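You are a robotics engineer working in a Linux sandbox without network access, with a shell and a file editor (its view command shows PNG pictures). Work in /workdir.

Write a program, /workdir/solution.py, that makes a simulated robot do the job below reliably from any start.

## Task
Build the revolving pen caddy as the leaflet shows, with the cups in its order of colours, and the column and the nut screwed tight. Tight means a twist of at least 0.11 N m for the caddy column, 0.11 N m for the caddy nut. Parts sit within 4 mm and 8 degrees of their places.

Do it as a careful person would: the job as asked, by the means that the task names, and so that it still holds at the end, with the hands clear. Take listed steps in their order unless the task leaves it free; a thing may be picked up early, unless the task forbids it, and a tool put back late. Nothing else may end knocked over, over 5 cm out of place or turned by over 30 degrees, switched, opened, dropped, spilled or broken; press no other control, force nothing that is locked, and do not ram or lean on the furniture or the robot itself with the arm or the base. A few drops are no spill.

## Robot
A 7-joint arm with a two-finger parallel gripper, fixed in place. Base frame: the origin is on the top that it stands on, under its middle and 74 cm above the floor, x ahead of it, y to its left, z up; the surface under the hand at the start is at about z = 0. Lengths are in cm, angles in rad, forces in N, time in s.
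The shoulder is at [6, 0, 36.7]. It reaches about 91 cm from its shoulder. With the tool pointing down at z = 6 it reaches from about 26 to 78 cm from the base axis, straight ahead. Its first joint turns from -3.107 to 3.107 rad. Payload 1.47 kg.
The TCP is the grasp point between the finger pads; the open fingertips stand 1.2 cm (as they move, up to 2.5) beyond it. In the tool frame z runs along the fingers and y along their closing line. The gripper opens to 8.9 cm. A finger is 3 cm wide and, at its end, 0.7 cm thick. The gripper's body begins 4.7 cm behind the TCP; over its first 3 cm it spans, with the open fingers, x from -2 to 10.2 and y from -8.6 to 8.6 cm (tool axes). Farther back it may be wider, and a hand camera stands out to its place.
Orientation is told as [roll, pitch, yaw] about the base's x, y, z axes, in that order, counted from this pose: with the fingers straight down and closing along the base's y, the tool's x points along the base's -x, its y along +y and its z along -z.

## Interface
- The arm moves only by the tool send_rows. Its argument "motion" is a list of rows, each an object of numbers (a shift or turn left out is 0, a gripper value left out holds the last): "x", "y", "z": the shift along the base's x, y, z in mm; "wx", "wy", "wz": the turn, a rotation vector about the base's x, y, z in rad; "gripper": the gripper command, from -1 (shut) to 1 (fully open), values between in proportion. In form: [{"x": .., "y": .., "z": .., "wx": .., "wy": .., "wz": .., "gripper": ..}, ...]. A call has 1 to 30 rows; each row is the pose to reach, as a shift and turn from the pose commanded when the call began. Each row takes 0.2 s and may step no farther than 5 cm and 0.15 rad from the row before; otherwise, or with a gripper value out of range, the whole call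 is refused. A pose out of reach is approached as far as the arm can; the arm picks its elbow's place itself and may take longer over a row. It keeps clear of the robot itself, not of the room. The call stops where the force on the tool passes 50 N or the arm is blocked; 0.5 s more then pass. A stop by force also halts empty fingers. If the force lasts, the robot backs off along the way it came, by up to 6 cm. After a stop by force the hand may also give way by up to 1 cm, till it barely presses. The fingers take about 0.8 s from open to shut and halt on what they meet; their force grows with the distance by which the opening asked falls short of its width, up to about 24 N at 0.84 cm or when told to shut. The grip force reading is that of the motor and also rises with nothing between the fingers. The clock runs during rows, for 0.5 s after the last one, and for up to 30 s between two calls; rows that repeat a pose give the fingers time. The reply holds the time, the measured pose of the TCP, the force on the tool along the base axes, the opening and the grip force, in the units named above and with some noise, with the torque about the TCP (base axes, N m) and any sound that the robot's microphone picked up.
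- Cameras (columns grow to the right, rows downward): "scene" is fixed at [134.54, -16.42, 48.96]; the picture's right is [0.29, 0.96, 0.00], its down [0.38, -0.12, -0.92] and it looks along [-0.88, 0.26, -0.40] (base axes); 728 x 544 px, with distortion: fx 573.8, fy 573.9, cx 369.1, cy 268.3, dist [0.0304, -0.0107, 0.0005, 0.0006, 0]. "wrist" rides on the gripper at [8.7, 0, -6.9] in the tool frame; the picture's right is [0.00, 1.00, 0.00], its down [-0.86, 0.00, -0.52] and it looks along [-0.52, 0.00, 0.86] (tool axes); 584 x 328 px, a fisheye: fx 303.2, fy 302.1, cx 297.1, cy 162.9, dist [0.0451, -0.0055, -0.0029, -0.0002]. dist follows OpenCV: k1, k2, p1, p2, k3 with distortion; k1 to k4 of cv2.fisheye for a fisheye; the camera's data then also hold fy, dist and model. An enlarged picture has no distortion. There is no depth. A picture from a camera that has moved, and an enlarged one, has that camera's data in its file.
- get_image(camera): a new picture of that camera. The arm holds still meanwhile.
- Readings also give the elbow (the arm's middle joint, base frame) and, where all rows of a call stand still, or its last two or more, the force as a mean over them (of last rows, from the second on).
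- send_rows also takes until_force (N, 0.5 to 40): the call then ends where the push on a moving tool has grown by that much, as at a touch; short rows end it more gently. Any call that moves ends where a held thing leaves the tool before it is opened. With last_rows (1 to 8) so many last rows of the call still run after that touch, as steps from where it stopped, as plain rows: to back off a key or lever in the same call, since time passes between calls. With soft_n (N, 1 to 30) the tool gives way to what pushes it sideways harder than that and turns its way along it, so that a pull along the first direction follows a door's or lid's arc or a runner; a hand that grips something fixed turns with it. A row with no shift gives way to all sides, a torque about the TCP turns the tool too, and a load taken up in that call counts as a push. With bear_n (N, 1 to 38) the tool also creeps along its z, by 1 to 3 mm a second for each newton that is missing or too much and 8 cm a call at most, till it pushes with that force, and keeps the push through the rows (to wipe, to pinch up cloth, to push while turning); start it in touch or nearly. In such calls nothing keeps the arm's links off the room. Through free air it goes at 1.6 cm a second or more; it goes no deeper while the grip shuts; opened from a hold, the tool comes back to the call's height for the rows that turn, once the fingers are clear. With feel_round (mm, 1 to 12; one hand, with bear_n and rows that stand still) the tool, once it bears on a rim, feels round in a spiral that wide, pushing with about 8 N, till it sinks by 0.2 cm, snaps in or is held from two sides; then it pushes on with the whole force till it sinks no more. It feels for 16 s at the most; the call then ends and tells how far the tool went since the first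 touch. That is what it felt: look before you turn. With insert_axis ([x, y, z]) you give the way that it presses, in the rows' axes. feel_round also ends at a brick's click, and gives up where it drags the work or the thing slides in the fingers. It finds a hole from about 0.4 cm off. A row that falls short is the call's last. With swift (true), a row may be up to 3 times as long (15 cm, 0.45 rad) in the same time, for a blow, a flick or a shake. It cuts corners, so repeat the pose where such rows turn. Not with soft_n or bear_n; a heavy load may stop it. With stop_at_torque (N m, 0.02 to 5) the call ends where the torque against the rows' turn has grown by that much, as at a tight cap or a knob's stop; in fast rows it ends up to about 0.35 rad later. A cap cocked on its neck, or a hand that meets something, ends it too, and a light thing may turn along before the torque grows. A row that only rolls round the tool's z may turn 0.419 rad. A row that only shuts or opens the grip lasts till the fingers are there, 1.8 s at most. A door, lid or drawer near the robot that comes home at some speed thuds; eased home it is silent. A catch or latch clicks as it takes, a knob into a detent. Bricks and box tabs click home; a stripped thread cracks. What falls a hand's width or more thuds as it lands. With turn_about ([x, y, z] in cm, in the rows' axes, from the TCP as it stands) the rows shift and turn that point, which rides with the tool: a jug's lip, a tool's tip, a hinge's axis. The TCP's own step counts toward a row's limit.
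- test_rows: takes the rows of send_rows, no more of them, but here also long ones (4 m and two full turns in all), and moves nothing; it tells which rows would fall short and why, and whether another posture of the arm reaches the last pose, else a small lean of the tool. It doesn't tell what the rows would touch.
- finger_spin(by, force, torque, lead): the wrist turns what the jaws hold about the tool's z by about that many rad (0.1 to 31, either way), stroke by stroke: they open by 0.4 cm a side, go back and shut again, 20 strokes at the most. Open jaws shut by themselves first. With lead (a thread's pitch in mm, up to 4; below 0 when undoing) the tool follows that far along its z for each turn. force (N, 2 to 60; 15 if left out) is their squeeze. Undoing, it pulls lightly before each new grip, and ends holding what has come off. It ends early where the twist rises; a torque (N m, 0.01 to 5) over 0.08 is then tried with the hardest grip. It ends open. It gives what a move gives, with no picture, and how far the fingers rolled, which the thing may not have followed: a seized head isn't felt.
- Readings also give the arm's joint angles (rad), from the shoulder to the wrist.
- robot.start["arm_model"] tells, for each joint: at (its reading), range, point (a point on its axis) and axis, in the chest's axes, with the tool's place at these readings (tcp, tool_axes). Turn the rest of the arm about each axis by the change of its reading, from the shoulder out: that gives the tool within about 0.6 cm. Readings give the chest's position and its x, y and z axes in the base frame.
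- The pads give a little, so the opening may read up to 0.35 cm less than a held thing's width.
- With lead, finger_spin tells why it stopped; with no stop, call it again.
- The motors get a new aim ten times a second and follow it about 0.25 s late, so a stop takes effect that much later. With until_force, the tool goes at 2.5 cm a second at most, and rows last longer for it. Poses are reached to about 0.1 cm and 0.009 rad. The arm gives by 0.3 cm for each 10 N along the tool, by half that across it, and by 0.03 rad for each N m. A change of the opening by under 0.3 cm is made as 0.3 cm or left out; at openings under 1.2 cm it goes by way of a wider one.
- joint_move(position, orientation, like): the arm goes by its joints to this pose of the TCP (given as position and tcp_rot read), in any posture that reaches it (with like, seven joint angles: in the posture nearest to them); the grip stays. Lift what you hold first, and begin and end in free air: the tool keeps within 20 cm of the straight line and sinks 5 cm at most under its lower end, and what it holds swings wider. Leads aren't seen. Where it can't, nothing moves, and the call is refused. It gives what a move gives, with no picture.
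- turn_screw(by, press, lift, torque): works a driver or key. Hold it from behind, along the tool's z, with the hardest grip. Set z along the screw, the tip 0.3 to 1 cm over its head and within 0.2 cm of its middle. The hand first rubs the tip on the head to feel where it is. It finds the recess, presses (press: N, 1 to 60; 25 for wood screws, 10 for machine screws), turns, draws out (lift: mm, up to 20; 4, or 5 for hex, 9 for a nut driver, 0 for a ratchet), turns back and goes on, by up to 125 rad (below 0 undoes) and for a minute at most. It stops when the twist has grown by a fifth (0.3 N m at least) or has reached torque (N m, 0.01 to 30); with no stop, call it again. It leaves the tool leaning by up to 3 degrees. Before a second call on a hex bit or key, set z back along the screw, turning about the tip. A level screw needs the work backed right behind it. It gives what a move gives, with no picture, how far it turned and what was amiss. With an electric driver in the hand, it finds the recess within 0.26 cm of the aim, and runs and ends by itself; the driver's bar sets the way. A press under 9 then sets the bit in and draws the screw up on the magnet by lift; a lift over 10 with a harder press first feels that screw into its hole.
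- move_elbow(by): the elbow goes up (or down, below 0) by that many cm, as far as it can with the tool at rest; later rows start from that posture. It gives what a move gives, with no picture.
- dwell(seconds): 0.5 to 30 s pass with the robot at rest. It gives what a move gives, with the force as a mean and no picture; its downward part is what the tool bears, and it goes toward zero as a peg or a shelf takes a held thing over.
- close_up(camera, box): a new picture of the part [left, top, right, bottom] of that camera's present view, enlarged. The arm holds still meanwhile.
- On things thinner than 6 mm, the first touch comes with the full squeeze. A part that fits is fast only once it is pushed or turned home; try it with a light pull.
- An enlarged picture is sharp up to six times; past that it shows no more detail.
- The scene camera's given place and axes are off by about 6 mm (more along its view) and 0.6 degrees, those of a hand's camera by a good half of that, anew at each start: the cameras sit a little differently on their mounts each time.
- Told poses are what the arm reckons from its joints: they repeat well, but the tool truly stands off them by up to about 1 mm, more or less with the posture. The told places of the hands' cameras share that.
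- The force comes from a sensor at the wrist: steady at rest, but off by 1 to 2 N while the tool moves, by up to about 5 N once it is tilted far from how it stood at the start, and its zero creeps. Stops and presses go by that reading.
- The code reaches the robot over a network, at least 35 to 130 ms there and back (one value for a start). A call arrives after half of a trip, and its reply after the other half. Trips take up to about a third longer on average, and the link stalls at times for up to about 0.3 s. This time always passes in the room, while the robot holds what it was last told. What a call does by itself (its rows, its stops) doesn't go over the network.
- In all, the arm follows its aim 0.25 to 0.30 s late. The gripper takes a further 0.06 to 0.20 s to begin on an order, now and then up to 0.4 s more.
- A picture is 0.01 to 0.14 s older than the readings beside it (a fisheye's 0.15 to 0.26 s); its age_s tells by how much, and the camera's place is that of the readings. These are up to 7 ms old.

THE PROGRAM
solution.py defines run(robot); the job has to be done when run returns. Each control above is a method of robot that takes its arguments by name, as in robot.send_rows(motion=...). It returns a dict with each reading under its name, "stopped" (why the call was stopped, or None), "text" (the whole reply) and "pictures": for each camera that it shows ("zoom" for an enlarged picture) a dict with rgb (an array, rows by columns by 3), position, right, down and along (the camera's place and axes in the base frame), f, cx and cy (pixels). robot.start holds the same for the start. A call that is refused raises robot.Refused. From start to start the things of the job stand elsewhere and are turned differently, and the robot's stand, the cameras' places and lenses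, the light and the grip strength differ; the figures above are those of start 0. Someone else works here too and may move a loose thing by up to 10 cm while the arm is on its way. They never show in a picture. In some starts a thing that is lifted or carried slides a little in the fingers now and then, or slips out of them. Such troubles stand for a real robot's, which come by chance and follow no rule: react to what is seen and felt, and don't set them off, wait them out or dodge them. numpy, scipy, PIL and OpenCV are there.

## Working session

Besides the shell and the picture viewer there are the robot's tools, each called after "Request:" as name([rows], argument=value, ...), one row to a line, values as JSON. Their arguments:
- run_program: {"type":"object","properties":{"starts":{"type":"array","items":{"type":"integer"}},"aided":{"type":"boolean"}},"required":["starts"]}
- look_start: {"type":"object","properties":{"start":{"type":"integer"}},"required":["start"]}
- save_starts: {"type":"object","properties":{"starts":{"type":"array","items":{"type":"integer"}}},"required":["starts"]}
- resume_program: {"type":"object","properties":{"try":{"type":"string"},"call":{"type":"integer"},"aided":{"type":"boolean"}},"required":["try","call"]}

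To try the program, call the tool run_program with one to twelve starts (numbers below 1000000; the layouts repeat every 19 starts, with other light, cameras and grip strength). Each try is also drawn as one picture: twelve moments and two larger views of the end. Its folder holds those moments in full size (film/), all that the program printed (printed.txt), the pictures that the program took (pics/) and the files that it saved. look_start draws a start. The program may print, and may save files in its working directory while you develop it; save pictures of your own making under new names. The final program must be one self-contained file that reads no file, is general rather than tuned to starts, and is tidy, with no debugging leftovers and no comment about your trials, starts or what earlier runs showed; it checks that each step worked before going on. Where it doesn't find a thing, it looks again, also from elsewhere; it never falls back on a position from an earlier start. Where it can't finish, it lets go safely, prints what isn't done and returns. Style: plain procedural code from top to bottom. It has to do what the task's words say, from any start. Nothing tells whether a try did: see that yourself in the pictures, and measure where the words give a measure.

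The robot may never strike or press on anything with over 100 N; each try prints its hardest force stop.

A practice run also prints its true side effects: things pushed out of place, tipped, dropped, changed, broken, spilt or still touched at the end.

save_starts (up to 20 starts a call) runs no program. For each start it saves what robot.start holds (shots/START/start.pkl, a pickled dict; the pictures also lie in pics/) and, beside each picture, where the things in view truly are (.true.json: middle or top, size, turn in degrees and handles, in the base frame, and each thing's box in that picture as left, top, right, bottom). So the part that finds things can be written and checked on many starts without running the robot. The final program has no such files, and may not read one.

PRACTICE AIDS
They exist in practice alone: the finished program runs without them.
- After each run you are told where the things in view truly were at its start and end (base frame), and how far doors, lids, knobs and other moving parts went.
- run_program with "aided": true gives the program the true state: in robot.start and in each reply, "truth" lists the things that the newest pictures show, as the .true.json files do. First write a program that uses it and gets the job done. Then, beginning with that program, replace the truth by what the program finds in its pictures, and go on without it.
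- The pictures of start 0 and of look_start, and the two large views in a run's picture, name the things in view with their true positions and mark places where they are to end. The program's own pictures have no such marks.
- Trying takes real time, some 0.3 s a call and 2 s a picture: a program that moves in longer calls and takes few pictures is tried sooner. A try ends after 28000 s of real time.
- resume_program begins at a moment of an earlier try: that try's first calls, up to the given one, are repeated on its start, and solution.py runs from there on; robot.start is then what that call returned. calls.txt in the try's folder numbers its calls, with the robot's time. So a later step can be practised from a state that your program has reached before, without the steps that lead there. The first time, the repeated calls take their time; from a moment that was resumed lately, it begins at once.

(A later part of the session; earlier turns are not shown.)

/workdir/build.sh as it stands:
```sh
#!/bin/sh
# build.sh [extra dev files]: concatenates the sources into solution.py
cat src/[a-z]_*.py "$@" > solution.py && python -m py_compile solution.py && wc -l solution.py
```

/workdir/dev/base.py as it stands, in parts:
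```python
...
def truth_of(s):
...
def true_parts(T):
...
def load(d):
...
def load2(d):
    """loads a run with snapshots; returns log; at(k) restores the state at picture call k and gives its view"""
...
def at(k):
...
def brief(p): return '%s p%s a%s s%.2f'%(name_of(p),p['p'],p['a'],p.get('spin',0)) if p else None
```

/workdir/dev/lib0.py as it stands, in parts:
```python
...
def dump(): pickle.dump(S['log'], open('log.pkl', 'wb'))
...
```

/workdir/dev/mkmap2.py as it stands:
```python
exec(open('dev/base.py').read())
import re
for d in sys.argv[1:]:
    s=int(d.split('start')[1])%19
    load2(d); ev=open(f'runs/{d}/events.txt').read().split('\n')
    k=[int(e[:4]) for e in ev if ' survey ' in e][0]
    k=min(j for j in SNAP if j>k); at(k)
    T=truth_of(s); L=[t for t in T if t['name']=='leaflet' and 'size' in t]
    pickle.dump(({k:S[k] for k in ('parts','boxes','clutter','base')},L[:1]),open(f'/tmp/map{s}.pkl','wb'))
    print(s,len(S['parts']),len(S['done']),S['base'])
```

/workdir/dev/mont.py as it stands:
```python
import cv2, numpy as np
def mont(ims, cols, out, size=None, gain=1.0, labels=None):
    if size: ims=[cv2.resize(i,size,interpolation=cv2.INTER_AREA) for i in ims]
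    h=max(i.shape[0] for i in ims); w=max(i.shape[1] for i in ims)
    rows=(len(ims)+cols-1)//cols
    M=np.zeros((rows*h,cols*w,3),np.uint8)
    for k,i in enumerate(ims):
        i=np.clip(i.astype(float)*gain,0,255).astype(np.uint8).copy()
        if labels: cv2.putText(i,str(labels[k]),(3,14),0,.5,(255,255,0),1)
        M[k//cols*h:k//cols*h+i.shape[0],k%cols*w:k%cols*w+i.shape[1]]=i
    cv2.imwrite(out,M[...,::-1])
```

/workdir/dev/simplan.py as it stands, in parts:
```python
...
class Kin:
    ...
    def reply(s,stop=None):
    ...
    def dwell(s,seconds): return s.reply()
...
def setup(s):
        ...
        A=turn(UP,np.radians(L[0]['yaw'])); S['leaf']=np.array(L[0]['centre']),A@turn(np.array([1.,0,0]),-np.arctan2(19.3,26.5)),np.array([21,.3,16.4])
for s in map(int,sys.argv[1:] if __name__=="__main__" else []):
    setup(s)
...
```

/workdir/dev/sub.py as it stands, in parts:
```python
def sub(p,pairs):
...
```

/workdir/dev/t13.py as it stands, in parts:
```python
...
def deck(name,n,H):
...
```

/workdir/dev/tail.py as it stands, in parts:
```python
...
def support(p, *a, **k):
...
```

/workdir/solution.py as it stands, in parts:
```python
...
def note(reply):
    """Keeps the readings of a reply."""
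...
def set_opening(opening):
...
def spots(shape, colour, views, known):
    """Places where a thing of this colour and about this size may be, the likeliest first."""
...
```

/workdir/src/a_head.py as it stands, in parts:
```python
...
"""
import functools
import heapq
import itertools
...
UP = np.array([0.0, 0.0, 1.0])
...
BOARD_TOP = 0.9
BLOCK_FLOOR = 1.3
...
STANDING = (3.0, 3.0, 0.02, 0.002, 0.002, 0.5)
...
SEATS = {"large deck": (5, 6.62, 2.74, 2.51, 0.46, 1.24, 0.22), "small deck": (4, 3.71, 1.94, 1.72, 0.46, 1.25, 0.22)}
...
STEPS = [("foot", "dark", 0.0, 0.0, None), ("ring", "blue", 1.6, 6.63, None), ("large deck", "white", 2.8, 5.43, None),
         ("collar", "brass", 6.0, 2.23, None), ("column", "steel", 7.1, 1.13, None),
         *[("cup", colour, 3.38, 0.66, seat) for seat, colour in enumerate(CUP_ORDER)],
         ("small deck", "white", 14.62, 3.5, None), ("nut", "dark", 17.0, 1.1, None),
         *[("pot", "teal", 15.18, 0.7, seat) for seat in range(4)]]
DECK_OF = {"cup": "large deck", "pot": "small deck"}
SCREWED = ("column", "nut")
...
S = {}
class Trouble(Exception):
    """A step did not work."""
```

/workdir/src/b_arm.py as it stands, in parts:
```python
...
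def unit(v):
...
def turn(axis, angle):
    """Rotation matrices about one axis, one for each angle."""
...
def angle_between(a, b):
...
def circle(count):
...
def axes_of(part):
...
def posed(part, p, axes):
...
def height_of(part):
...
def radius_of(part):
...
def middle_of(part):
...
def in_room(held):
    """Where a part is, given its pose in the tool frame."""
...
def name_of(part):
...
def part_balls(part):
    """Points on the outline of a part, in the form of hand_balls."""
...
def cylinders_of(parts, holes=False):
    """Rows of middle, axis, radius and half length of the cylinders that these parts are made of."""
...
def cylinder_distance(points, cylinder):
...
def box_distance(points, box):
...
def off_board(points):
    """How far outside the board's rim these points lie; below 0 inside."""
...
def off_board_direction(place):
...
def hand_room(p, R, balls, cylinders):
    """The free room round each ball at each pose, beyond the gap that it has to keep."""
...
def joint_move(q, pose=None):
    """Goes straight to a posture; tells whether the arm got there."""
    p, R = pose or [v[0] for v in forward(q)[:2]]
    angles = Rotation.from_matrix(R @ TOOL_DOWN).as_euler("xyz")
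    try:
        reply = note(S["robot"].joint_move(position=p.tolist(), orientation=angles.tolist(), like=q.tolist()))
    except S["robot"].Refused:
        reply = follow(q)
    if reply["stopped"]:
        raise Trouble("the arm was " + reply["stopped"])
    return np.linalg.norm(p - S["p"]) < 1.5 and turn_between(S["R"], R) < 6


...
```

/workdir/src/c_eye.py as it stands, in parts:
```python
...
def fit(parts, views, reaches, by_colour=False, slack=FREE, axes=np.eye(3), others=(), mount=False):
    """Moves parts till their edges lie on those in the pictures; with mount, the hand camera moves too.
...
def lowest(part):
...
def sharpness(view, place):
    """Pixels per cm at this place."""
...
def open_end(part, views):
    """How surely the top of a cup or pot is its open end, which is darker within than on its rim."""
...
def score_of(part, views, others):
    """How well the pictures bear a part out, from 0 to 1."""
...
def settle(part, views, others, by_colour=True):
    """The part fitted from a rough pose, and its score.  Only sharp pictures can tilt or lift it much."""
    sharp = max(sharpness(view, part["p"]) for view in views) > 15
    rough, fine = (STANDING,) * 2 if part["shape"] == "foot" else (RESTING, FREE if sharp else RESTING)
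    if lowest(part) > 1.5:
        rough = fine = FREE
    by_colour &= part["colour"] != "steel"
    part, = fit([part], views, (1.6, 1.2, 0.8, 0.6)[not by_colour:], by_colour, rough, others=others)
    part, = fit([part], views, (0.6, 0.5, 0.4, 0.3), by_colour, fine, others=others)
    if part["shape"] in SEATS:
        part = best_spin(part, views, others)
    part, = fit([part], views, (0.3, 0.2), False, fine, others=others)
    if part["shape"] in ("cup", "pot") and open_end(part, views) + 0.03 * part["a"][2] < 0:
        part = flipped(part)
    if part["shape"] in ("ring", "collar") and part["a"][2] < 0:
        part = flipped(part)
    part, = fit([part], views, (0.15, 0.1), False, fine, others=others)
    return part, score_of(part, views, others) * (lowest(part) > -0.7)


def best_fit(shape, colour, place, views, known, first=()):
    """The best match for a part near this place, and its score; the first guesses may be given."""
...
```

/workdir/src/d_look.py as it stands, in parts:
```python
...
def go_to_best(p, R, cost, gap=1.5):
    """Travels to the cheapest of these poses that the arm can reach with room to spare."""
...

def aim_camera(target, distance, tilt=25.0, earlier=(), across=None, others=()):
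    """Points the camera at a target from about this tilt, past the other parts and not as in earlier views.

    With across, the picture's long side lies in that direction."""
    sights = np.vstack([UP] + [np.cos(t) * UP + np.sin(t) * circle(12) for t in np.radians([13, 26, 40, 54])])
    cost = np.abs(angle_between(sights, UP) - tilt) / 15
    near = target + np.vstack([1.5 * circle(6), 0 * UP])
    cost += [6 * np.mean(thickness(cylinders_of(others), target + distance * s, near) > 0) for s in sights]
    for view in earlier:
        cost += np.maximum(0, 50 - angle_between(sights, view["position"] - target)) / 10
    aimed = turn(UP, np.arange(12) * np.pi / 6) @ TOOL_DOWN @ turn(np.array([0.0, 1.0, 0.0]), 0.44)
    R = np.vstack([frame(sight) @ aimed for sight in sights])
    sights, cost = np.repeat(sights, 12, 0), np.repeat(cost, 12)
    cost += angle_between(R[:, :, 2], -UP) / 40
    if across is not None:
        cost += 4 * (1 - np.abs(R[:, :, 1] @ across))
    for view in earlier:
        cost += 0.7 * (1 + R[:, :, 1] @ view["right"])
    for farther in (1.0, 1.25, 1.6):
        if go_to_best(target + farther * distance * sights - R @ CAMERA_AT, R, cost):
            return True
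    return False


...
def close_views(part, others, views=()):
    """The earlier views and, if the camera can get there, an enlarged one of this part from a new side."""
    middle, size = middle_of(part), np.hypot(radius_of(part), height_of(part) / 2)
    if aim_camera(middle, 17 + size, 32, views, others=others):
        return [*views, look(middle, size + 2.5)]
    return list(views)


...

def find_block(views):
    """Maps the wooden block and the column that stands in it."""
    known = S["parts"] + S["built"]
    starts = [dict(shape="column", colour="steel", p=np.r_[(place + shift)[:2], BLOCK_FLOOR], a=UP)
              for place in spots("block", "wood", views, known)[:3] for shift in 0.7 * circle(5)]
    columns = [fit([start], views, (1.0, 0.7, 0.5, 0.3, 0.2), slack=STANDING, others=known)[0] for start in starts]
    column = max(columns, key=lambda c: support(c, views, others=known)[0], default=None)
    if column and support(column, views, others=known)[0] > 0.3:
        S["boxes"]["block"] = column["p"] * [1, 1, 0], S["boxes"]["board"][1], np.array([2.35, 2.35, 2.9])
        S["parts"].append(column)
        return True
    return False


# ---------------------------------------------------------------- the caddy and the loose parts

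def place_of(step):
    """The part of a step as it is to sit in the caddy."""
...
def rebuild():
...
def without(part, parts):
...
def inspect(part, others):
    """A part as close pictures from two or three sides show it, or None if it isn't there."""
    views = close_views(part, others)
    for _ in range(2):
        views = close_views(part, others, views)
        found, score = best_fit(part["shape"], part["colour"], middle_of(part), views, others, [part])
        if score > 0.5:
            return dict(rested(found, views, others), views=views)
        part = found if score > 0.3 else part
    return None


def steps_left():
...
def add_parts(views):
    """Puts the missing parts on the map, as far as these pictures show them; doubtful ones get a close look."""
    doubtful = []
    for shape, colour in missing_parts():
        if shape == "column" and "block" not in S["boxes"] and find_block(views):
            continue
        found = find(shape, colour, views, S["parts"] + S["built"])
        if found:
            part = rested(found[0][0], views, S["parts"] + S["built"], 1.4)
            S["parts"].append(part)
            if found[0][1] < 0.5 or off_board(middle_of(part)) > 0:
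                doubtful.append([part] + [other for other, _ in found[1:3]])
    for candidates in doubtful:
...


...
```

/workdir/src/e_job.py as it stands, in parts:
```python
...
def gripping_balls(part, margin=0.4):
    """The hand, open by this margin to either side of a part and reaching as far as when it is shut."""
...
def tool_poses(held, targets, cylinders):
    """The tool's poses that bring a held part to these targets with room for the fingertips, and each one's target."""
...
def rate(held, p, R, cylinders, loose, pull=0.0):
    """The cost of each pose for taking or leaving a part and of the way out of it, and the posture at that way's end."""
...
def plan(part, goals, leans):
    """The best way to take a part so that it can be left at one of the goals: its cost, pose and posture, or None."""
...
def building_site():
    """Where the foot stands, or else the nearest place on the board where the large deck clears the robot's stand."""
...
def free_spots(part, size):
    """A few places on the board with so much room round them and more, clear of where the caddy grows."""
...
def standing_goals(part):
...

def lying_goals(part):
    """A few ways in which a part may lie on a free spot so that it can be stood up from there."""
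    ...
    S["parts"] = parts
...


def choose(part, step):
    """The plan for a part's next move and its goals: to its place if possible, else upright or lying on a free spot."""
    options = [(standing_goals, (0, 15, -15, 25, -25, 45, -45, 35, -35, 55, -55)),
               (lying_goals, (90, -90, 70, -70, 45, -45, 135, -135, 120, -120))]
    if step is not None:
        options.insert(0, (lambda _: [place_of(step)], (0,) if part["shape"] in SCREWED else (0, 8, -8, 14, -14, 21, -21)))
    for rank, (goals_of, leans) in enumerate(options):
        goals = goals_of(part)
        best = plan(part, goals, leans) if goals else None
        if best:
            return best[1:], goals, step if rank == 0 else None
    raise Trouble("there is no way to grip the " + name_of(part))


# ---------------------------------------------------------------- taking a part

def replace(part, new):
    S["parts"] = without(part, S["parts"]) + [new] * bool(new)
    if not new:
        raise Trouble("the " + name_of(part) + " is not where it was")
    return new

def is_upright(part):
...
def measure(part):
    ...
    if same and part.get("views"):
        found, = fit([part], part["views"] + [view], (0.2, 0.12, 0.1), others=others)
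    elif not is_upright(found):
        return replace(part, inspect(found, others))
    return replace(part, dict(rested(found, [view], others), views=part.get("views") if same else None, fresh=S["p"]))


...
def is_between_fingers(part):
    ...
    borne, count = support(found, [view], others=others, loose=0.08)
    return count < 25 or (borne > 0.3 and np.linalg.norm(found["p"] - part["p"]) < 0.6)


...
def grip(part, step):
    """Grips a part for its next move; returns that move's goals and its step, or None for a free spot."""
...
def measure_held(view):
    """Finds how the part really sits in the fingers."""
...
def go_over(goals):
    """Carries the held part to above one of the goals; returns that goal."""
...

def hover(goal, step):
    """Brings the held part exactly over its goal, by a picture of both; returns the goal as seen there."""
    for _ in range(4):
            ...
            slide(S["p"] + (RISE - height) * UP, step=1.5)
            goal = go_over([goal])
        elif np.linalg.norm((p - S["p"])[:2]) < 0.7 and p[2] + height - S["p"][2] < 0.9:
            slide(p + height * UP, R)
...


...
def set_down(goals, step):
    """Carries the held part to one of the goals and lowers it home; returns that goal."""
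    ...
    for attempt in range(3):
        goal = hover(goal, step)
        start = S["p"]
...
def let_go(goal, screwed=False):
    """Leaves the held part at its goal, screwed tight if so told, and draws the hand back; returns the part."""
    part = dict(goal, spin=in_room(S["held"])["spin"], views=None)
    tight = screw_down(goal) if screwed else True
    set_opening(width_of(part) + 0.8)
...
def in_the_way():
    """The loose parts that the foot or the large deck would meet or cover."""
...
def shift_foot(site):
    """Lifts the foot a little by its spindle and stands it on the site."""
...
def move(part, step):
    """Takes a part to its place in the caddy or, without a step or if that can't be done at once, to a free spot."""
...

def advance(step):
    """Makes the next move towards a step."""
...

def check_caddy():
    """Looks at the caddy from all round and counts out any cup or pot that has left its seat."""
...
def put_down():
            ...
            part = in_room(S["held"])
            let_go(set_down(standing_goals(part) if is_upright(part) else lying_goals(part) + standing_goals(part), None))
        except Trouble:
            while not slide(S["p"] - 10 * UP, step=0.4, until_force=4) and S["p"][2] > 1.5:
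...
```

View /workdir/dev/a.png

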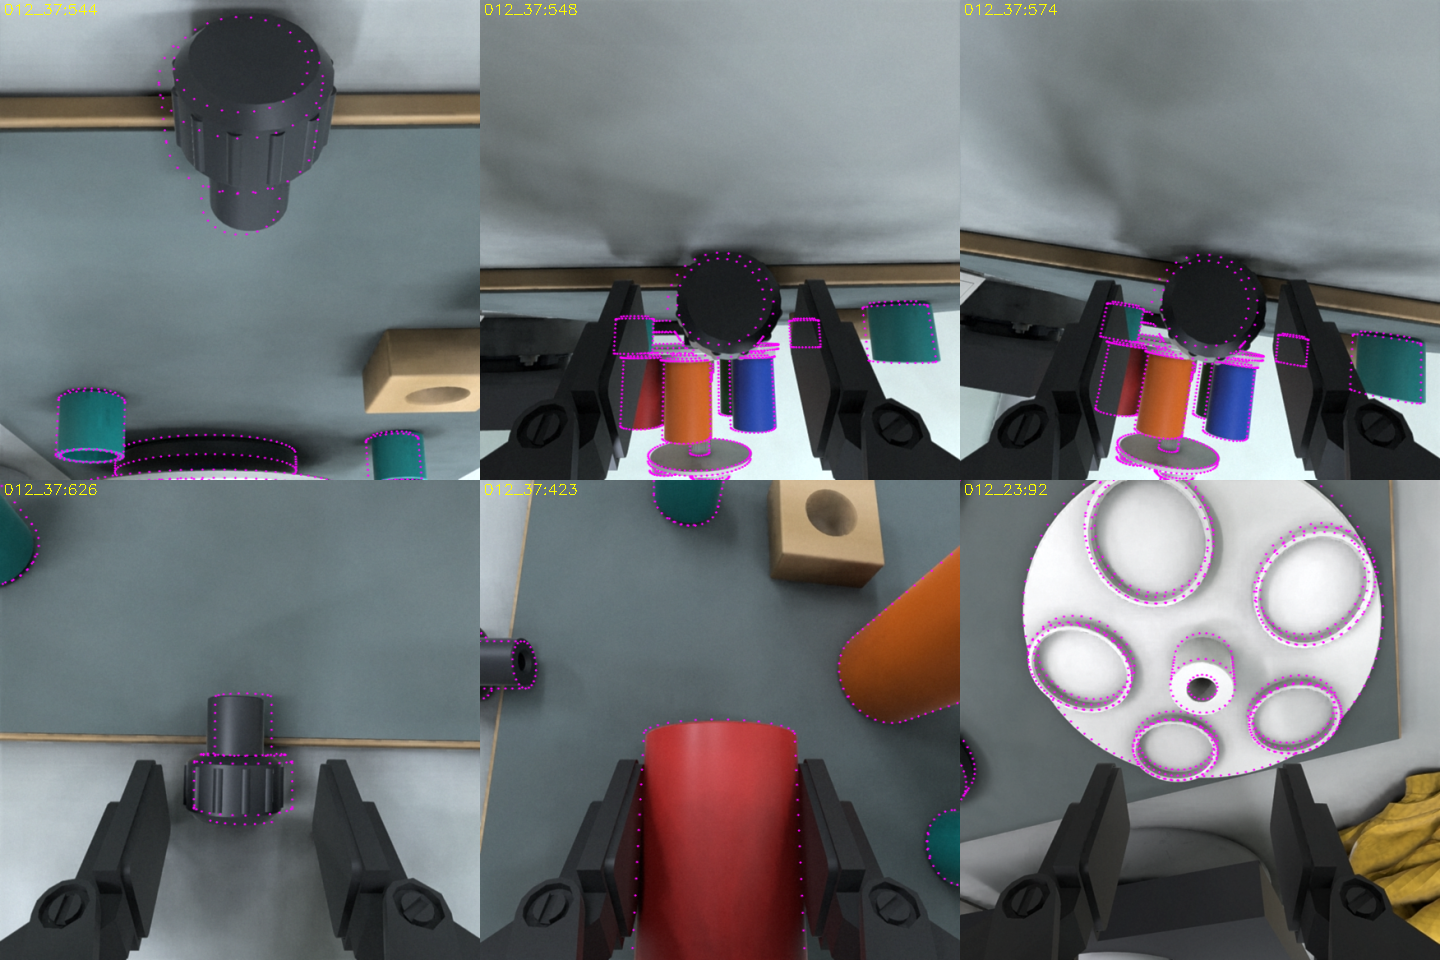

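```bash
cd /workdir; python - <<'EOF'
exec(open('dev/base.py').read())
L=load2('012_start23')
for k in range(87,95):
    n,kw,r,_=L[k]; print(k,n,{a:(b if a!='motion' else (len(b),{x:round(y,1) for x,y in b[-1].items()})) for a,b in kw.items() if a not in('like','orientation')}, r['position'],r['contact_force'],r.get('stopped'))
load2('012_start37'); V=[at(k) for k in (37,40,44,378)]
part=[p for p in S['parts'] if p['colour']=='red'][0]; print(brief(part))
for v in V: print(open_end(part,[v]), unit(v['position']-middle_of(part))@part['a'], sharpness(v,part['p']))
EOF
python dev/show.py 012_37:37r 012_37:40r 012_37:44r 012_37:378 012_37:382 012_30:356
```

```text
87 joint_move {'position': [26.194996688986798, -13.830031487219408, 13.325774010495396]} [26.22, -13.82, 13.28] [0.4, 0.1, -0.3] None
88 dwell {'seconds': 0.5} [26.21, -13.82, 13.28] [0.6, 0.1, 0.0] NoneTraceback (most recent call last):
  File "<stdin>", line 4, in <module>
KeyError: 'position'
```

View /workdir/dev/a.png

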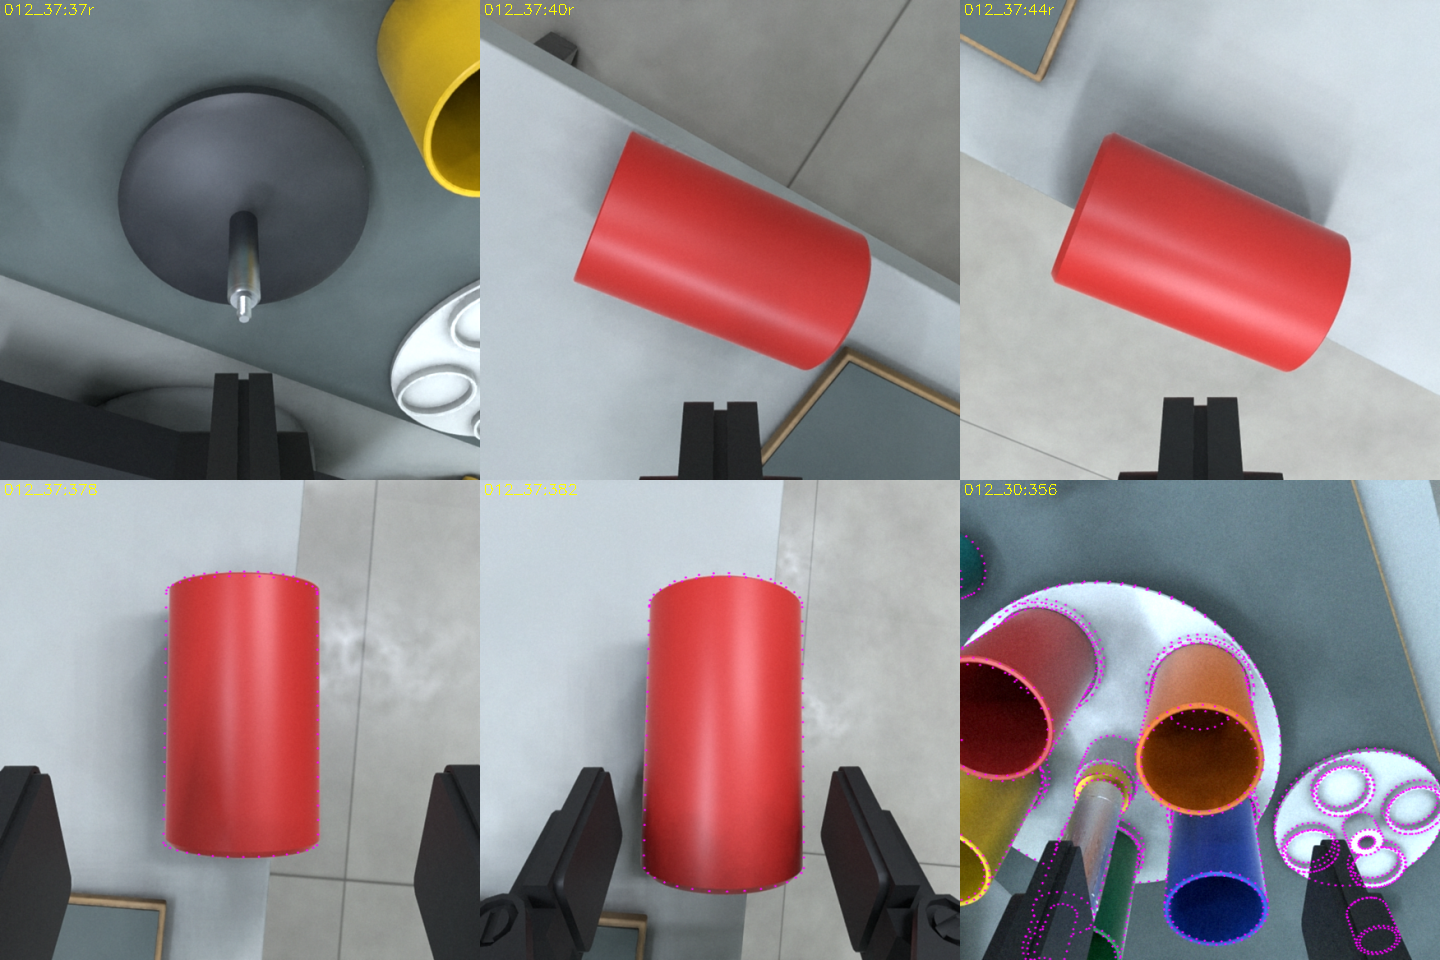

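```bash
cd /workdir; python - <<'EOF'
exec(open('dev/base.py').read())
L=load2('012_start23')
for k in range(90,95):
    n,kw,r,_=L[k]; print(k,n,{a:(b if a!='motion' else (len(b),{x:round(y,1) for x,y in b[-1].items()})) for a,b in kw.items() if a not in('like','orientation')}, r.get('position'),r.get('contact_force'),r.get('stopped'), r.get('joint angles'))
print(L[91][2]['text'][:400])
EOF
grep -n "deck" runs/012_start23/events.txt | head -8 | cut -c1-160
```

```text
90 send_rows {'motion': (1, {'x': -1.6, 'y': 1.0, 'z': 0.5, 'wx': -0.0, 'wy': -0.0, 'wz': 0.0})} [26.02, -13.72, 13.37] [0.3, 0.0, -0.1] None [-0.564, -0.237, -0.023, 2.934, -0.07, 0.576, -0.175]
91 send_rows {'motion': (18, {'x': 0.3, 'y': -0.0, 'z': -85.4, 'wx': 0.0, 'wy': 0.0, 'wz': 0.0}), 'until_force': 5} [26.06, -13.71, 6.48] [0.7, -0.7, 0.7] stopped in row 17: the force on the tool changed by as much as was asked; the commanded pose now lies on the row's line, as far along as the tool got [-0.569, 0.12, -0.031, 2.909, -0.122, 0.253, -0.133]
92 send_rows {'motion': (1, {'gripper': 0.1})} [26.06, -13.71, 6.48] [0.7, -0.4, 0.4] None [-0.567, 0.12, -0.033, 2.909, -0.126, 0.253, -0.127]
93 send_rows {'motion': (3, {'x': -0.1, 'y': -0.1, 'z': 68.5, 'wx': -0.0, 'wy': -0.0, 'wz': 0.0})} [26.04, -13.71, 13.27] [0.4, -0.2, -0.1] None [-0.559, -0.23, -0.026, 2.93, -0.072, 0.576, -0.173]
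94 send_rows {'motion': (1, {'gripper': -1.0})} [26.03, -13.7, 13.29] [0.6, 0.0, -0.1] None [-0.559, -0.23, -0.026, 2.93, -0.072, 0.578, -0.173]
clock: 163.1
position: [26.06, -13.71, 6.48]
tcp_rot: [-0.002, -0.143, 2.794]
contact_force: [0.7, -0.7, 0.7]
wrist_torque: [0.06, 0.11, 0.0]
grip_width: 4.96
finger_force: 0.0
joint angles: [-0.569, 0.12, -0.031, 2.909, -0.122, 0.253, -0.133]
elbow: [13.31, -4.89, 65.2]
joints allow a turn about the tool's z of: [4.189, -3.665]
chest position: [0.0, 0.01, 36.7]
chest axes: [[1.0, 0.0, 0.0], [0.0,
16:  89 measure large deck p[ 25.54 -13.53   0.91] t0 moved [-0.15  0.11  0.01]
17:  93 TROUBLE the fingers missed the large deck
21: 114 measure large deck p[ 26.08 -10.64   0.92] t0 moved [-0.11  0.09  0.02]
23: 120 grip large deck step 2 w 3.13 tilt 7.97 held [0.09 0.   3.93] [-0.14 -0.   -0.99]
24: 123 TROUBLE dev drop large deck
28: 144 measure large deck p[ 26.06 -10.69   0.91] t0 moved [-0.11  0.08  0.  ]
30: 150 grip large deck step 2 w 3.13 tilt 8.03 held [ 0.07 -0.    3.97] [-0.14 -0.   -0.99]
33: 159 lower large deck 0.05 True
```

```bash
cd /workdir; cat > dev/t36.py <<'EOF'
exec(open('dev/base.py').read())
L=load2('012_start37'); v=at(423); print(brief(in_room(S['held'])), S['R'][:,2], S['p'])
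measure_held(v); held=S['held']; part=in_room(held)
G=lying_goals(part); print([brief(g) for g in G])
loose=cylinders_of(S['parts']); around=np.vstack([loose,cylinders_of(S['built'])])
g=dict(part,p=part['p']*[1,1,0]+3.3*UP,a=unit(part['a']*[1,1,0]))
p,R,i=tool_poses(dict(held,p=held['p']-.1*held['a']),[g],around); print(len(p))
room=hand_room(p,R,gripping_balls(held),around); print(room.min(1),gripping_balls(held)[room.argmin(1)])
print(rate(held,p,R,around,loose)[0])
EOF
python dev/t36.py
```

```text
red cup p[17.3  35.64  4.69] a[ 1.  0. -0.] s1.99 [ 0.71 -0.12 -0.7 ] [21.87 35.86  5.9 ]
['red cup p[21.29 31.65  3.35] a[-0.  1.  0.] s1.98', 'red cup p[17.29 35.64  3.37] a[ 1.  0. -0.] s1.98', 'red cup p[27.29 31.66  3.34] a[-0.  1.  0.] s1.98']
3
[-0.9  -1.47 -2.3 ] [[  0.     0.   -24.37   5.     0.8 ]
 [  0.     0.   -24.37   5.     0.8 ]
 [  0.     0.   -24.37   5.     0.8 ]]
[inf inf inf]
```

```bash
cd /workdir; cat dev/sub.py
python - <<'EOF'
import sys; sys.path.insert(0,'dev')
from sub import sub
sub('src/b_arm.py',[('raise Trouble("the arm was " + reply["stopped"])','raise Trouble("the move was stopped: " + reply["stopped"])')])
sub('src/c_eye.py',[
('''    return part, score_of(part, views, others) * (lowest(part) > -0.7)
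''','''    twin = any(other["shape"] == part["shape"] and np.linalg.norm(middle_of(other) - middle_of(part)) < radius_of(part)
               for other in others)
    return part, score_of(part, views, others) * (lowest(part) > -0.7 and not twin)
''')])
sub('src/d_look.py',[
('''def aim_camera(target, distance, tilt=25.0, earlier=(), across=None, others=()):
    """Points the camera at a target from about this tilt, past the other parts and not as in earlier views.

    With across, the picture's long side lies in that direction."""''',
'''def aim_camera(target, distance, tilt=25.0, earlier=(), across=None, along=0 * UP, others=()):
    """Points the camera at a target from about this tilt, past the other parts and not as in earlier views.

    With across, the picture's long side lies in that direction; with along, the camera rather looks along that line."""'''),
('''    cost = np.abs(angle_between(sights, UP) - tilt) / 15
''','''    cost = np.abs(angle_between(sights, UP) - tilt) / 15 - 8 * np.minimum(np.abs(sights @ along), 0.6)
'''),
('''    if aim_camera(middle, 17 + size, 32, views, others=others):
''','''    along = part["a"] * (part["shape"] in DECK_OF and abs(part["a"][2]) < 0.5)
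    if aim_camera(middle, 17 + size, 32, views, along=along, others=others):
'''),
('''    for _ in range(2):
        views = close_views(part, others, views)
        found, score = best_fit(part["shape"], part["colour"], middle_of(part), views, others, [part])
        if score > 0.5:
            return''','''    for last in (False, True):
        views = close_views(part, others, views)
        found, score = best_fit(part["shape"], part["colour"], middle_of(part), views, others, [part])
        if score > 0.5 and (last or part["shape"] not in DECK_OF or open_end(found, views) > 0.05):
            return'''),
])
sub('src/e_job.py',[
(('def lying_goals(part):','def choose(part, step):'),'''def tilted_goals(part, tilt):
    """The ways in which a part may touch down on the free spots with its axis at this tilt."""
    size, goals = max(radius_of(part), height_of(part) / 2), []
    for spot, side in itertools.product(free_spots(part, size), circle(4) @ S["boxes"]["board"][1].T):
        a = np.cos(np.radians(tilt)) * UP + np.sin(np.radians(tilt)) * side
        goal = dict(part, p=spot - a * height_of(part) / 2, a=a)
        goals.append(dict(goal, p=goal["p"] + (BOARD_TOP - lowest(goal)) * UP))
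    return goals


def lying_goals(part):
    """A few ways in which a part may lie on a free spot so that it can be stood up from there."""
    parts, goals = S["parts"], []
    for goal in tilted_goals(part, 90):
        S["parts"] = without(part, parts) + [goal]
        if len(goals) < 3 and plan(goal, standing_goals(goal), (45, -45)):
            goals.append(goal)
    S["parts"] = parts
    return goals


'''),
(('def choose(part, step):','# ---------------------------------------------------------------- taking a part'),'''def choose(part, step):
    """The plan for a part's next move, its goals and its step: to its place if possible, else to a free spot.

    There it is stood up, or left so little tilted that it comes to stand, or laid down for a better grip."""
    tilt = angle_between(part["a"], UP)
    direct = (0,) if part["shape"] in SCREWED else (0, 8, 14, 21)
    options = [(lambda: [place_of(step)], direct)] * (step is not None)
    options += [(lambda: standing_goals(part), (0, 15, 25, 45, 35, 55))]
    if tilt < 45 and height_of(part) < 2.5 * radius_of(part):
        options += [(lambda: tilted_goals(part, 25), (25, 35, 45, 55, 65, 75))]
    else:
        options += [(lambda: lying_goals(part), (90, 70, 45, 135, 120))]
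    for rank, (goals_of, leans) in enumerate(options):
        goals = goals_of()
        best = goals and plan(part, goals, dict.fromkeys(side * lean for lean in leans for side in (1, -1)))
        if best:
            return best[1:], goals, step if rank == 0 else None
    raise NoGrip("there is no way to grip the " + name_of(part))


'''),
('''        found, = fit([part], part["views"] + [view], (0.2, 0.12, 0.1), others=others)
''','''        found, = fit([part], part["views"] + [view], (0.2, 0.12, 0.1), others=others)
        found, = fit([found], [view], (0.4, 0.3, 0.2, 0.1), slack=(0.1, 0.1, 0.02, 0.004, 0.004, 0.02), others=others)
'''),
('''    return count < 25 or (borne > 0.3 and np.linalg.norm(found["p"] - part["p"]) < 0.6)
''','''    miss = found["p"] - part["p"]
    aside = np.linalg.norm(np.cross(miss, unit(middle_of(part) - view["position"])))
    return count < 25 or (borne > 0.3 and aside < 0.55 and np.linalg.norm(miss) < 1.2)
'''),
('''def hover(goal, step):
    """Brings the held part exactly over its goal, by a picture of both; returns the goal as seen there."""''',
'''def hover(goal, goals, step):
    """Brings the held part exactly over its goal, or else another one, by a picture; returns the goal as seen there."""'''),
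('''            goal = go_over([goal])
''','''            goal = go_over(goals if step is None else [goal])
'''),
('goal = hover(goal, step)','goal = hover(goal, goals, step)'),
('''    part = dict(goal, spin=in_room(S["held"])["spin"], views=None)
''','''    part = dict(goal, spin=in_room(S["held"])["spin"], views=None, moves=goal.get("moves", 0) + 1)
'''),
(('def advance(step):','def check_caddy():'),'''def next_moves(step):
    """The moves that lead on to a step, each a part and its step or None, in the order in which to try them.

    Parts that lie near the caddy are stood up before its cups hem them in; a part's neighbours may have to make room."""
    due = [part for part in S["parts"] if (part["shape"], part["colour"]) == STEPS[step][:2]]
    moves = [(part, step) for part in sorted(due, key=lambda part: (part["p"][2] < 5, not is_upright(part)))]
    if STEPS[step][0] in ("ring", "large deck") and in_the_way():
        moves = [(part, None) for part in in_the_way()]
    if not moves:
        raise Trouble("the " + name_of(place_of(step)) + " is not to be found")
    first, last = [], []
    for part in sorted(S["parts"], key=lambda part: np.linalg.norm(part["p"] - moves[0][0]["p"])):
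        if part.get("moves", 0) < 2 and all(part is not other for other, _ in moves):
            if STEPS[step][0] == "cup" and not is_upright(part) and np.linalg.norm(part["p"] - S["base"]) < 22:
                first.append((part, None))
            elif part["shape"] not in (*SEATS, "column") and np.linalg.norm(part["p"] - moves[0][0]["p"]) < 16:
                last.append((part, None))
    return first + moves + last


def advance(step):
    """Makes the next move towards a step."""
    if building_site() is not S["base"] and not in_the_way():
        return shift_foot(building_site())
    for part, direct in next_moves(step):
        with contextlib.suppress(NoGrip):
            return move(part, direct)
    raise Trouble("no part that leads on to the " + name_of(place_of(step)) + " can be gripped")


'''),
('''            let_go(set_down(standing_goals(part) if is_upright(part) else lying_goals(part) + standing_goals(part), None))
''','''            let_go(set_down(standing_goals(part) + tilted_goals(part, 90), None))
'''),
])
sub('src/a_head.py',[('import functools\n','import contextlib\nimport functools\n'),
('''    """A step did not work."""
''','''    """A step did not work."""


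class NoGrip(Trouble):
    """A part can't be gripped where it is now."""
''')])
EOF
sed -i 's#/tmp/map#maps/map#' dev/simplan.py dev/mkmap2.py; python - <<'EOF'
import pickle,numpy as np
M,L=pickle.load(open('/workdir/maps/map10.pkl','rb'))
P=[p for p in M['parts'] if p['shape']=='pot']; print([p['p'].round(1) for p in P])
EOF
grep -h -i "pot" /tmp/all.txt | head -0; python - <<'EOF'
exec(open('/workdir/dev/base.py').read())
print([ (p['c'],p['tilt']) for p in true_parts(truth_of(10)) if p['shape']=='pot'])
EOF
```

```text
def sub(p,pairs):
    s=open(p).read()
    for a,b in pairs:
        if isinstance(a,tuple): a=s[s.index(a[0]):s.index(a[1]) if a[1] else None]
        assert s.count(a)==1,(p,a[:60],s.count(a))
        s=s.replace(a,b)
    open(p,'w').write(s)
[array([35.2,  1.4,  0.6]), array([39.1, 10.6,  0.9]), array([31.3, 29.5,  1.6]), array([39. , 10.5,  0.9])]
[(array([39. , 10.5,  2.4]), 0), (array([43.2, 19.5,  2.4]), 0), (array([31.5, 31. ,  1.6]), 90), (array([35.2,  1.6,  2.4]), 0)]
```

```bash
cd /workdir; python - <<'EOF'
import pickle,numpy as np
M,L=pickle.load(open('/workdir/maps/map10.pkl','rb'))
P=[p for p in M['parts'] if p['shape']=='pot']; P[1]['p']=np.array([43.2,19.5,.9]); P[0]['p']=np.array([35.2,1.6,.9]); P[0]['a']=np.array([0,0,1.])
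for p in M['parts']:
    if p['shape']=='collar': print(p['p'],p['a'])
pickle.dump((M,L),open('/workdir/maps/map10.pkl','wb'))
EOF
python - <<'EOF'
import sys; sys.path.insert(0,'/workdir/dev')
from sub import sub
sub('/workdir/dev/simplan.py',[(('for s in map(int,sys.argv',None),'''def frame_of(M):
    m,u,_=M['boxes']['board']; c=[p for p in M['parts'] if p['shape']=='column'][0]
    return m,(u if ((c['p']-m)@u)[0]>0 else u@turn(UP,np.pi))
def clash(p,parts):
    B=part_balls(p)[:,:3]
    if box_distance(B*[1,1,0]+8*UP,S['boxes']['stand']).min()<(.5 if B[:,2].max()>6 else -2): return True
    if p['shape']!='column' and box_distance(B,S['boxes']['block']).min()<.2: return True
    if np.linalg.norm((middle_of(p)-S['pivots'][0])[:2])>82: return True
    return any(cylinder_distance(B,c).min()<.25 or cylinder_distance(middle_of(p),c)<1 for c in cylinders_of(parts+S['built']))
def scatter(p,rng,m,u,lying):
    while True:
        place=m+u@(rng.uniform(-1,1,3)*[36,18,0]); o=off_board(place)
        a=turn(UP,rng.uniform(0,7))[0] if lying else UP; r=max(radius_of(p),height_of(p)/2*lying)
        if 0<o<r and not lying and p['shape']!='cup': a=unit(UP+.55*off_board_direction(place))
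        elif -r*lying<o<r: continue
        q=dict(p,p=place-a*height_of(p)/2,a=a); q['p']=q['p']+(BOARD_TOP*(o<0)-lowest(q))*UP
        if not clash(q,without(p,S['parts'])): return q
def mixed(seed):
    rng=np.random.default_rng(seed); i,j=rng.integers(19,size=2); setup(j)
    M=pickle.load(open(f'maps/map{i}.pkl','rb'))[0]; m0,u0=frame_of(M); m,u=frame_of(S); A=u@u0.T
    S['parts']=[posed(p,m+A@(p['p']-m0),A@axes_of(p)) for p in M['parts']]
    for p in list(S['parts']):
        if p['shape'] in SEATS or p['shape']=='column': continue
        if clash(p,without(p,S['parts'])) or rng.random()<.25:
            replace(p,scatter(p,rng,m,u,p['shape']=='nut' or (p['shape'] in DECK_OF and rng.random()<.3)))
    return i,j
_lg=let_go
def let_go(goal,screwed=False):
    r=_lg(goal,screwed)
    if 7<angle_between(r['a'],UP)<40: r.update(p=middle_of(r)*[1,1,0]+BOARD_TOP*UP,a=UP)
    return r
def simulate(s):
    global OUT
    tag=mixed(s) if s>18 else setup(s)
    OUT=[]; t=time.time(); fails=0
    for k in range(45):
        if len(S['done'])==len(STEPS): break
        step=steps_left()[0]
        try: advance(step)
        except Trouble as e:
            OUT.append('!!'+str(e)); fails+=1
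            pickle.dump(({k:v for k,v in S.items() if k!='robot'},K.q),open(f'/tmp/fail{s}_{fails}.pkl','wb'))
            if S['held']: S['held']=None
            else:
                due=[p for p in S['parts'] if (p['shape'],p['colour'])==STEPS[step][:2]]
                if due: S['parts']=without(due[0],S['parts'])
            S['done'].add(step); rebuild()
    if s>18: OUT=[o for o in OUT if '!!' in o or '_' in o]+[str(k)]
    print(s,tag and tuple(map(int,tag)),'cpu',round(time.time()-t),'leaf',round(K.leaf,1),'; '.join(OUT),flush=True)
def failure(s,n=1):
    setup(int(np.random.default_rng(s).integers(19,size=2)[1]) if s>18 else s); M,K.q=pickle.load(open(f'/tmp/fail{s}_{n}.pkl','rb')); S.update(M); K.w=S['opening']
for s in map(int,sys.argv[1:] if __name__=="__main__" else []): simulate(s)
''')])
EOF
(timeout 550 python dev/simplan.py 0 > /tmp/sp1.txt 2>&1 &) ; timeout 550 python dev/simplan.py 10 > /tmp/sp2.txt 2>&1; cat /tmp/sp1.txt /tmp/sp2.txt | cut -c1-500
```

```text
[84.42909863 22.08935595  0.64712655] [ 4.63783162e-01 -8.74512408e-04  8.85948313e-01]
0 None cpu 40 leaf 99 pot* 0>0; collar 14>14; nut_ 20>10; nut* 45>45; bluecup 8>8; greencup 14>14; orangecup 8>8; pot 21>0
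10 None cpu 49 leaf 99 pot* 0>0; collar* 37>40; bluecup 21>21; yellowcup 8>8; redcup 21>21; nut* 36>55; pot* 35>55
```

```bash
cd /workdir; nohup python dev/simplan.py $(seq 100 139) > /tmp/st1.txt 2>&1 &
cd /workdir; cat > dev/t37.py <<'EOF'
exec(open('dev/base.py').read())
for d in sorted(glob.glob('runs/012_*')):
    d=d[5:]; L=load2(d); ev=open(f'runs/{d}/events.txt').read().split('\n')
    out=[]
    for k in [int(e[:4]) for e in ev if 'TROUBLE' in e][:6]:
        ks=[j for j in sorted(SNAP) if j>k and L[j][0]=='get_image'][:4]
        if len(ks)<4: continue
        V=[at(j) for j in ks]
        if 'block' not in S['boxes']: continue
        known=[p for p in S['parts'] if p['shape']!='column']+S['built']
        c=dict(shape='column',colour='steel',p=S['boxes']['block'][0]+BLOCK_FLOOR*UP,a=UP)
        c,=fit([c],V,(.5,.3,.2),slack=STANDING,others=known)
        out.append('%s%.2f'%('-' if 4 in S['done'] else '+',support(c,V,others=known)[0]))
    print(d,*out,flush=True)
EOF
timeout 550 python dev/t37.py
```

```text
012_start23 +0.55 +0.54 +0.58 +0.59 +0.58 -0.28
012_start26 +0.64 +0.58 -0.28 -0.28
012_start27 +0.59 -0.30 -0.32Traceback (most recent call last):
  File "/workdir/dev/t37.py", line 5, in <module>
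    for k in [int(e[:4]) for e in ev if 'TROUBLE' in e][:6]:
              ~~~^^^^^^^
ValueError: invalid literal for int() with base 10: '    '
```

```bash
cd /workdir; sed -i "s/if 'TROUBLE' in e\]/if ' TROUBLE ' in e[:14]]/; s#sorted(glob.glob('runs/012_\*'))#sorted(glob.glob('runs/012_*'))[3:]#" dev/t37.py; timeout 550 python dev/t37.py; cat /tmp/st1.txt | cut -c1-250
```

```text
012_start29 +0.57 +0.49 +0.55 +0.55 +0.52 +0.53
012_start30 +0.62 -0.31 -0.27 -0.32
012_start31 -0.30 -0.31 -0.30
012_start34 +0.68 +0.64 -0.25 -0.26
012_start35 +0.58 -0.25 -0.26 -0.27
012_start37 +0.56 +0.61 +0.55 -0.29 -0.29 -0.28
012_start38 +0.54 +0.58 -0.28 -0.30 -0.22 -0.28
012_start51 +0.59 +0.58 +0.58 +0.59 -0.25
012_start55 +0.56 +0.56 +0.57 +0.56 +0.50 +0.55
```

```bash
cd /workdir; python - <<'EOF'
import sys; sys.path.insert(0,'dev')
from sub import sub
sub('src/d_look.py',[
(('def find_block(views):','# ---------------------------------------------------------------- the caddy and the loose parts'),'''def find_block(views):
    """Maps the wooden block and the column, if the column stands in it."""
    known = S["parts"] + S["built"]
    places = [S["boxes"]["block"][0]] if "block" in S["boxes"] else spots("block", "wood", views, known)[:3]
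    starts = [dict(shape="column", colour="steel", p=np.r_[(place + shift)[:2], BLOCK_FLOOR], a=UP)
              for place in places for shift in 0.7 * circle(5)]
    columns = [fit([start], views, (1.0, 0.7, 0.5, 0.3, 0.2), slack=STANDING, others=known)[0] for start in starts]
    column = max(columns, key=lambda c: support(c, views, others=known)[0], default=None)
    if column and support(column, views, others=known)[0] > (0.42 if "block" in S["boxes"] else 0.33):
        S["boxes"]["block"] = column["p"] * [1, 1, 0], S["boxes"]["board"][1], np.array([2.35, 2.35, 2.9])
        S["parts"].append(column)
        return True
    return False


'''),
('''shape == "column" and "block" not in S["boxes"] and find_block(views)''','''shape == "column" and find_block(views)'''),
])
EOF
cat > dev/drops2.py <<'EOF'


# ---- development only: lets some parts fall away from their spot, to practise the recovery
_lift0, _DROPS, _RNG = lift, None, None
def lift():
    global _DROPS, _RNG
    if _DROPS is None:
        _RNG = np.random.default_rng(int(abs(S['mount'].sum()) * 1e6))
        names = ['ring', 'large deck', 'collar', 'small deck', 'nut', 'pot', 'blue cup', 'green cup', 'yellow cup', 'red cup', 'orange cup']
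        w = np.array([1, .7, 1, 1, 1.5, 1.5, .8, .8, .8, .8, .8])
        _DROPS = list(_RNG.choice(names, 2, replace=False, p=w / w.sum())) + ['column']
    _lift0()
    if name_of(S['held']) in _DROPS:
        _DROPS.remove(name_of(S['held']))
        n = 40
        p = S['p'] + _RNG.uniform(4, 9, (n, 1)) * turn(UP, _RNG.uniform(0, 7, n))[:, 0] + _RNG.uniform(0, 3, (n, 1)) * UP
        R = Rotation.from_rotvec(_RNG.normal(0, 0.14, (n, 3))).as_matrix() @ S['R']
        go_to_best(p, R, _RNG.uniform(0, 3, n) + np.maximum(off_board(p) + 8, 0))
        set_opening(S['opening'] + 0.8)
        note(S['robot'].dwell(seconds=1))
        raise Trouble('dev drop ' + name_of(S['held']))
_nm0 = next_moves
def next_moves(step):
    try:
        return _nm0(step)
    except Trouble:
        raise RuntimeError('dev: part not found')
EOF
./build.sh dev/drops2.py dev/tail.py; python -c "import ast;ast.parse(open('solution.py').read())"; cat /tmp/st1.txt | cut -c1-250
```

```text
1849 solution.py
100 (14, 15) cpu 43 leaf 99 nut_ 21>0; 19
```

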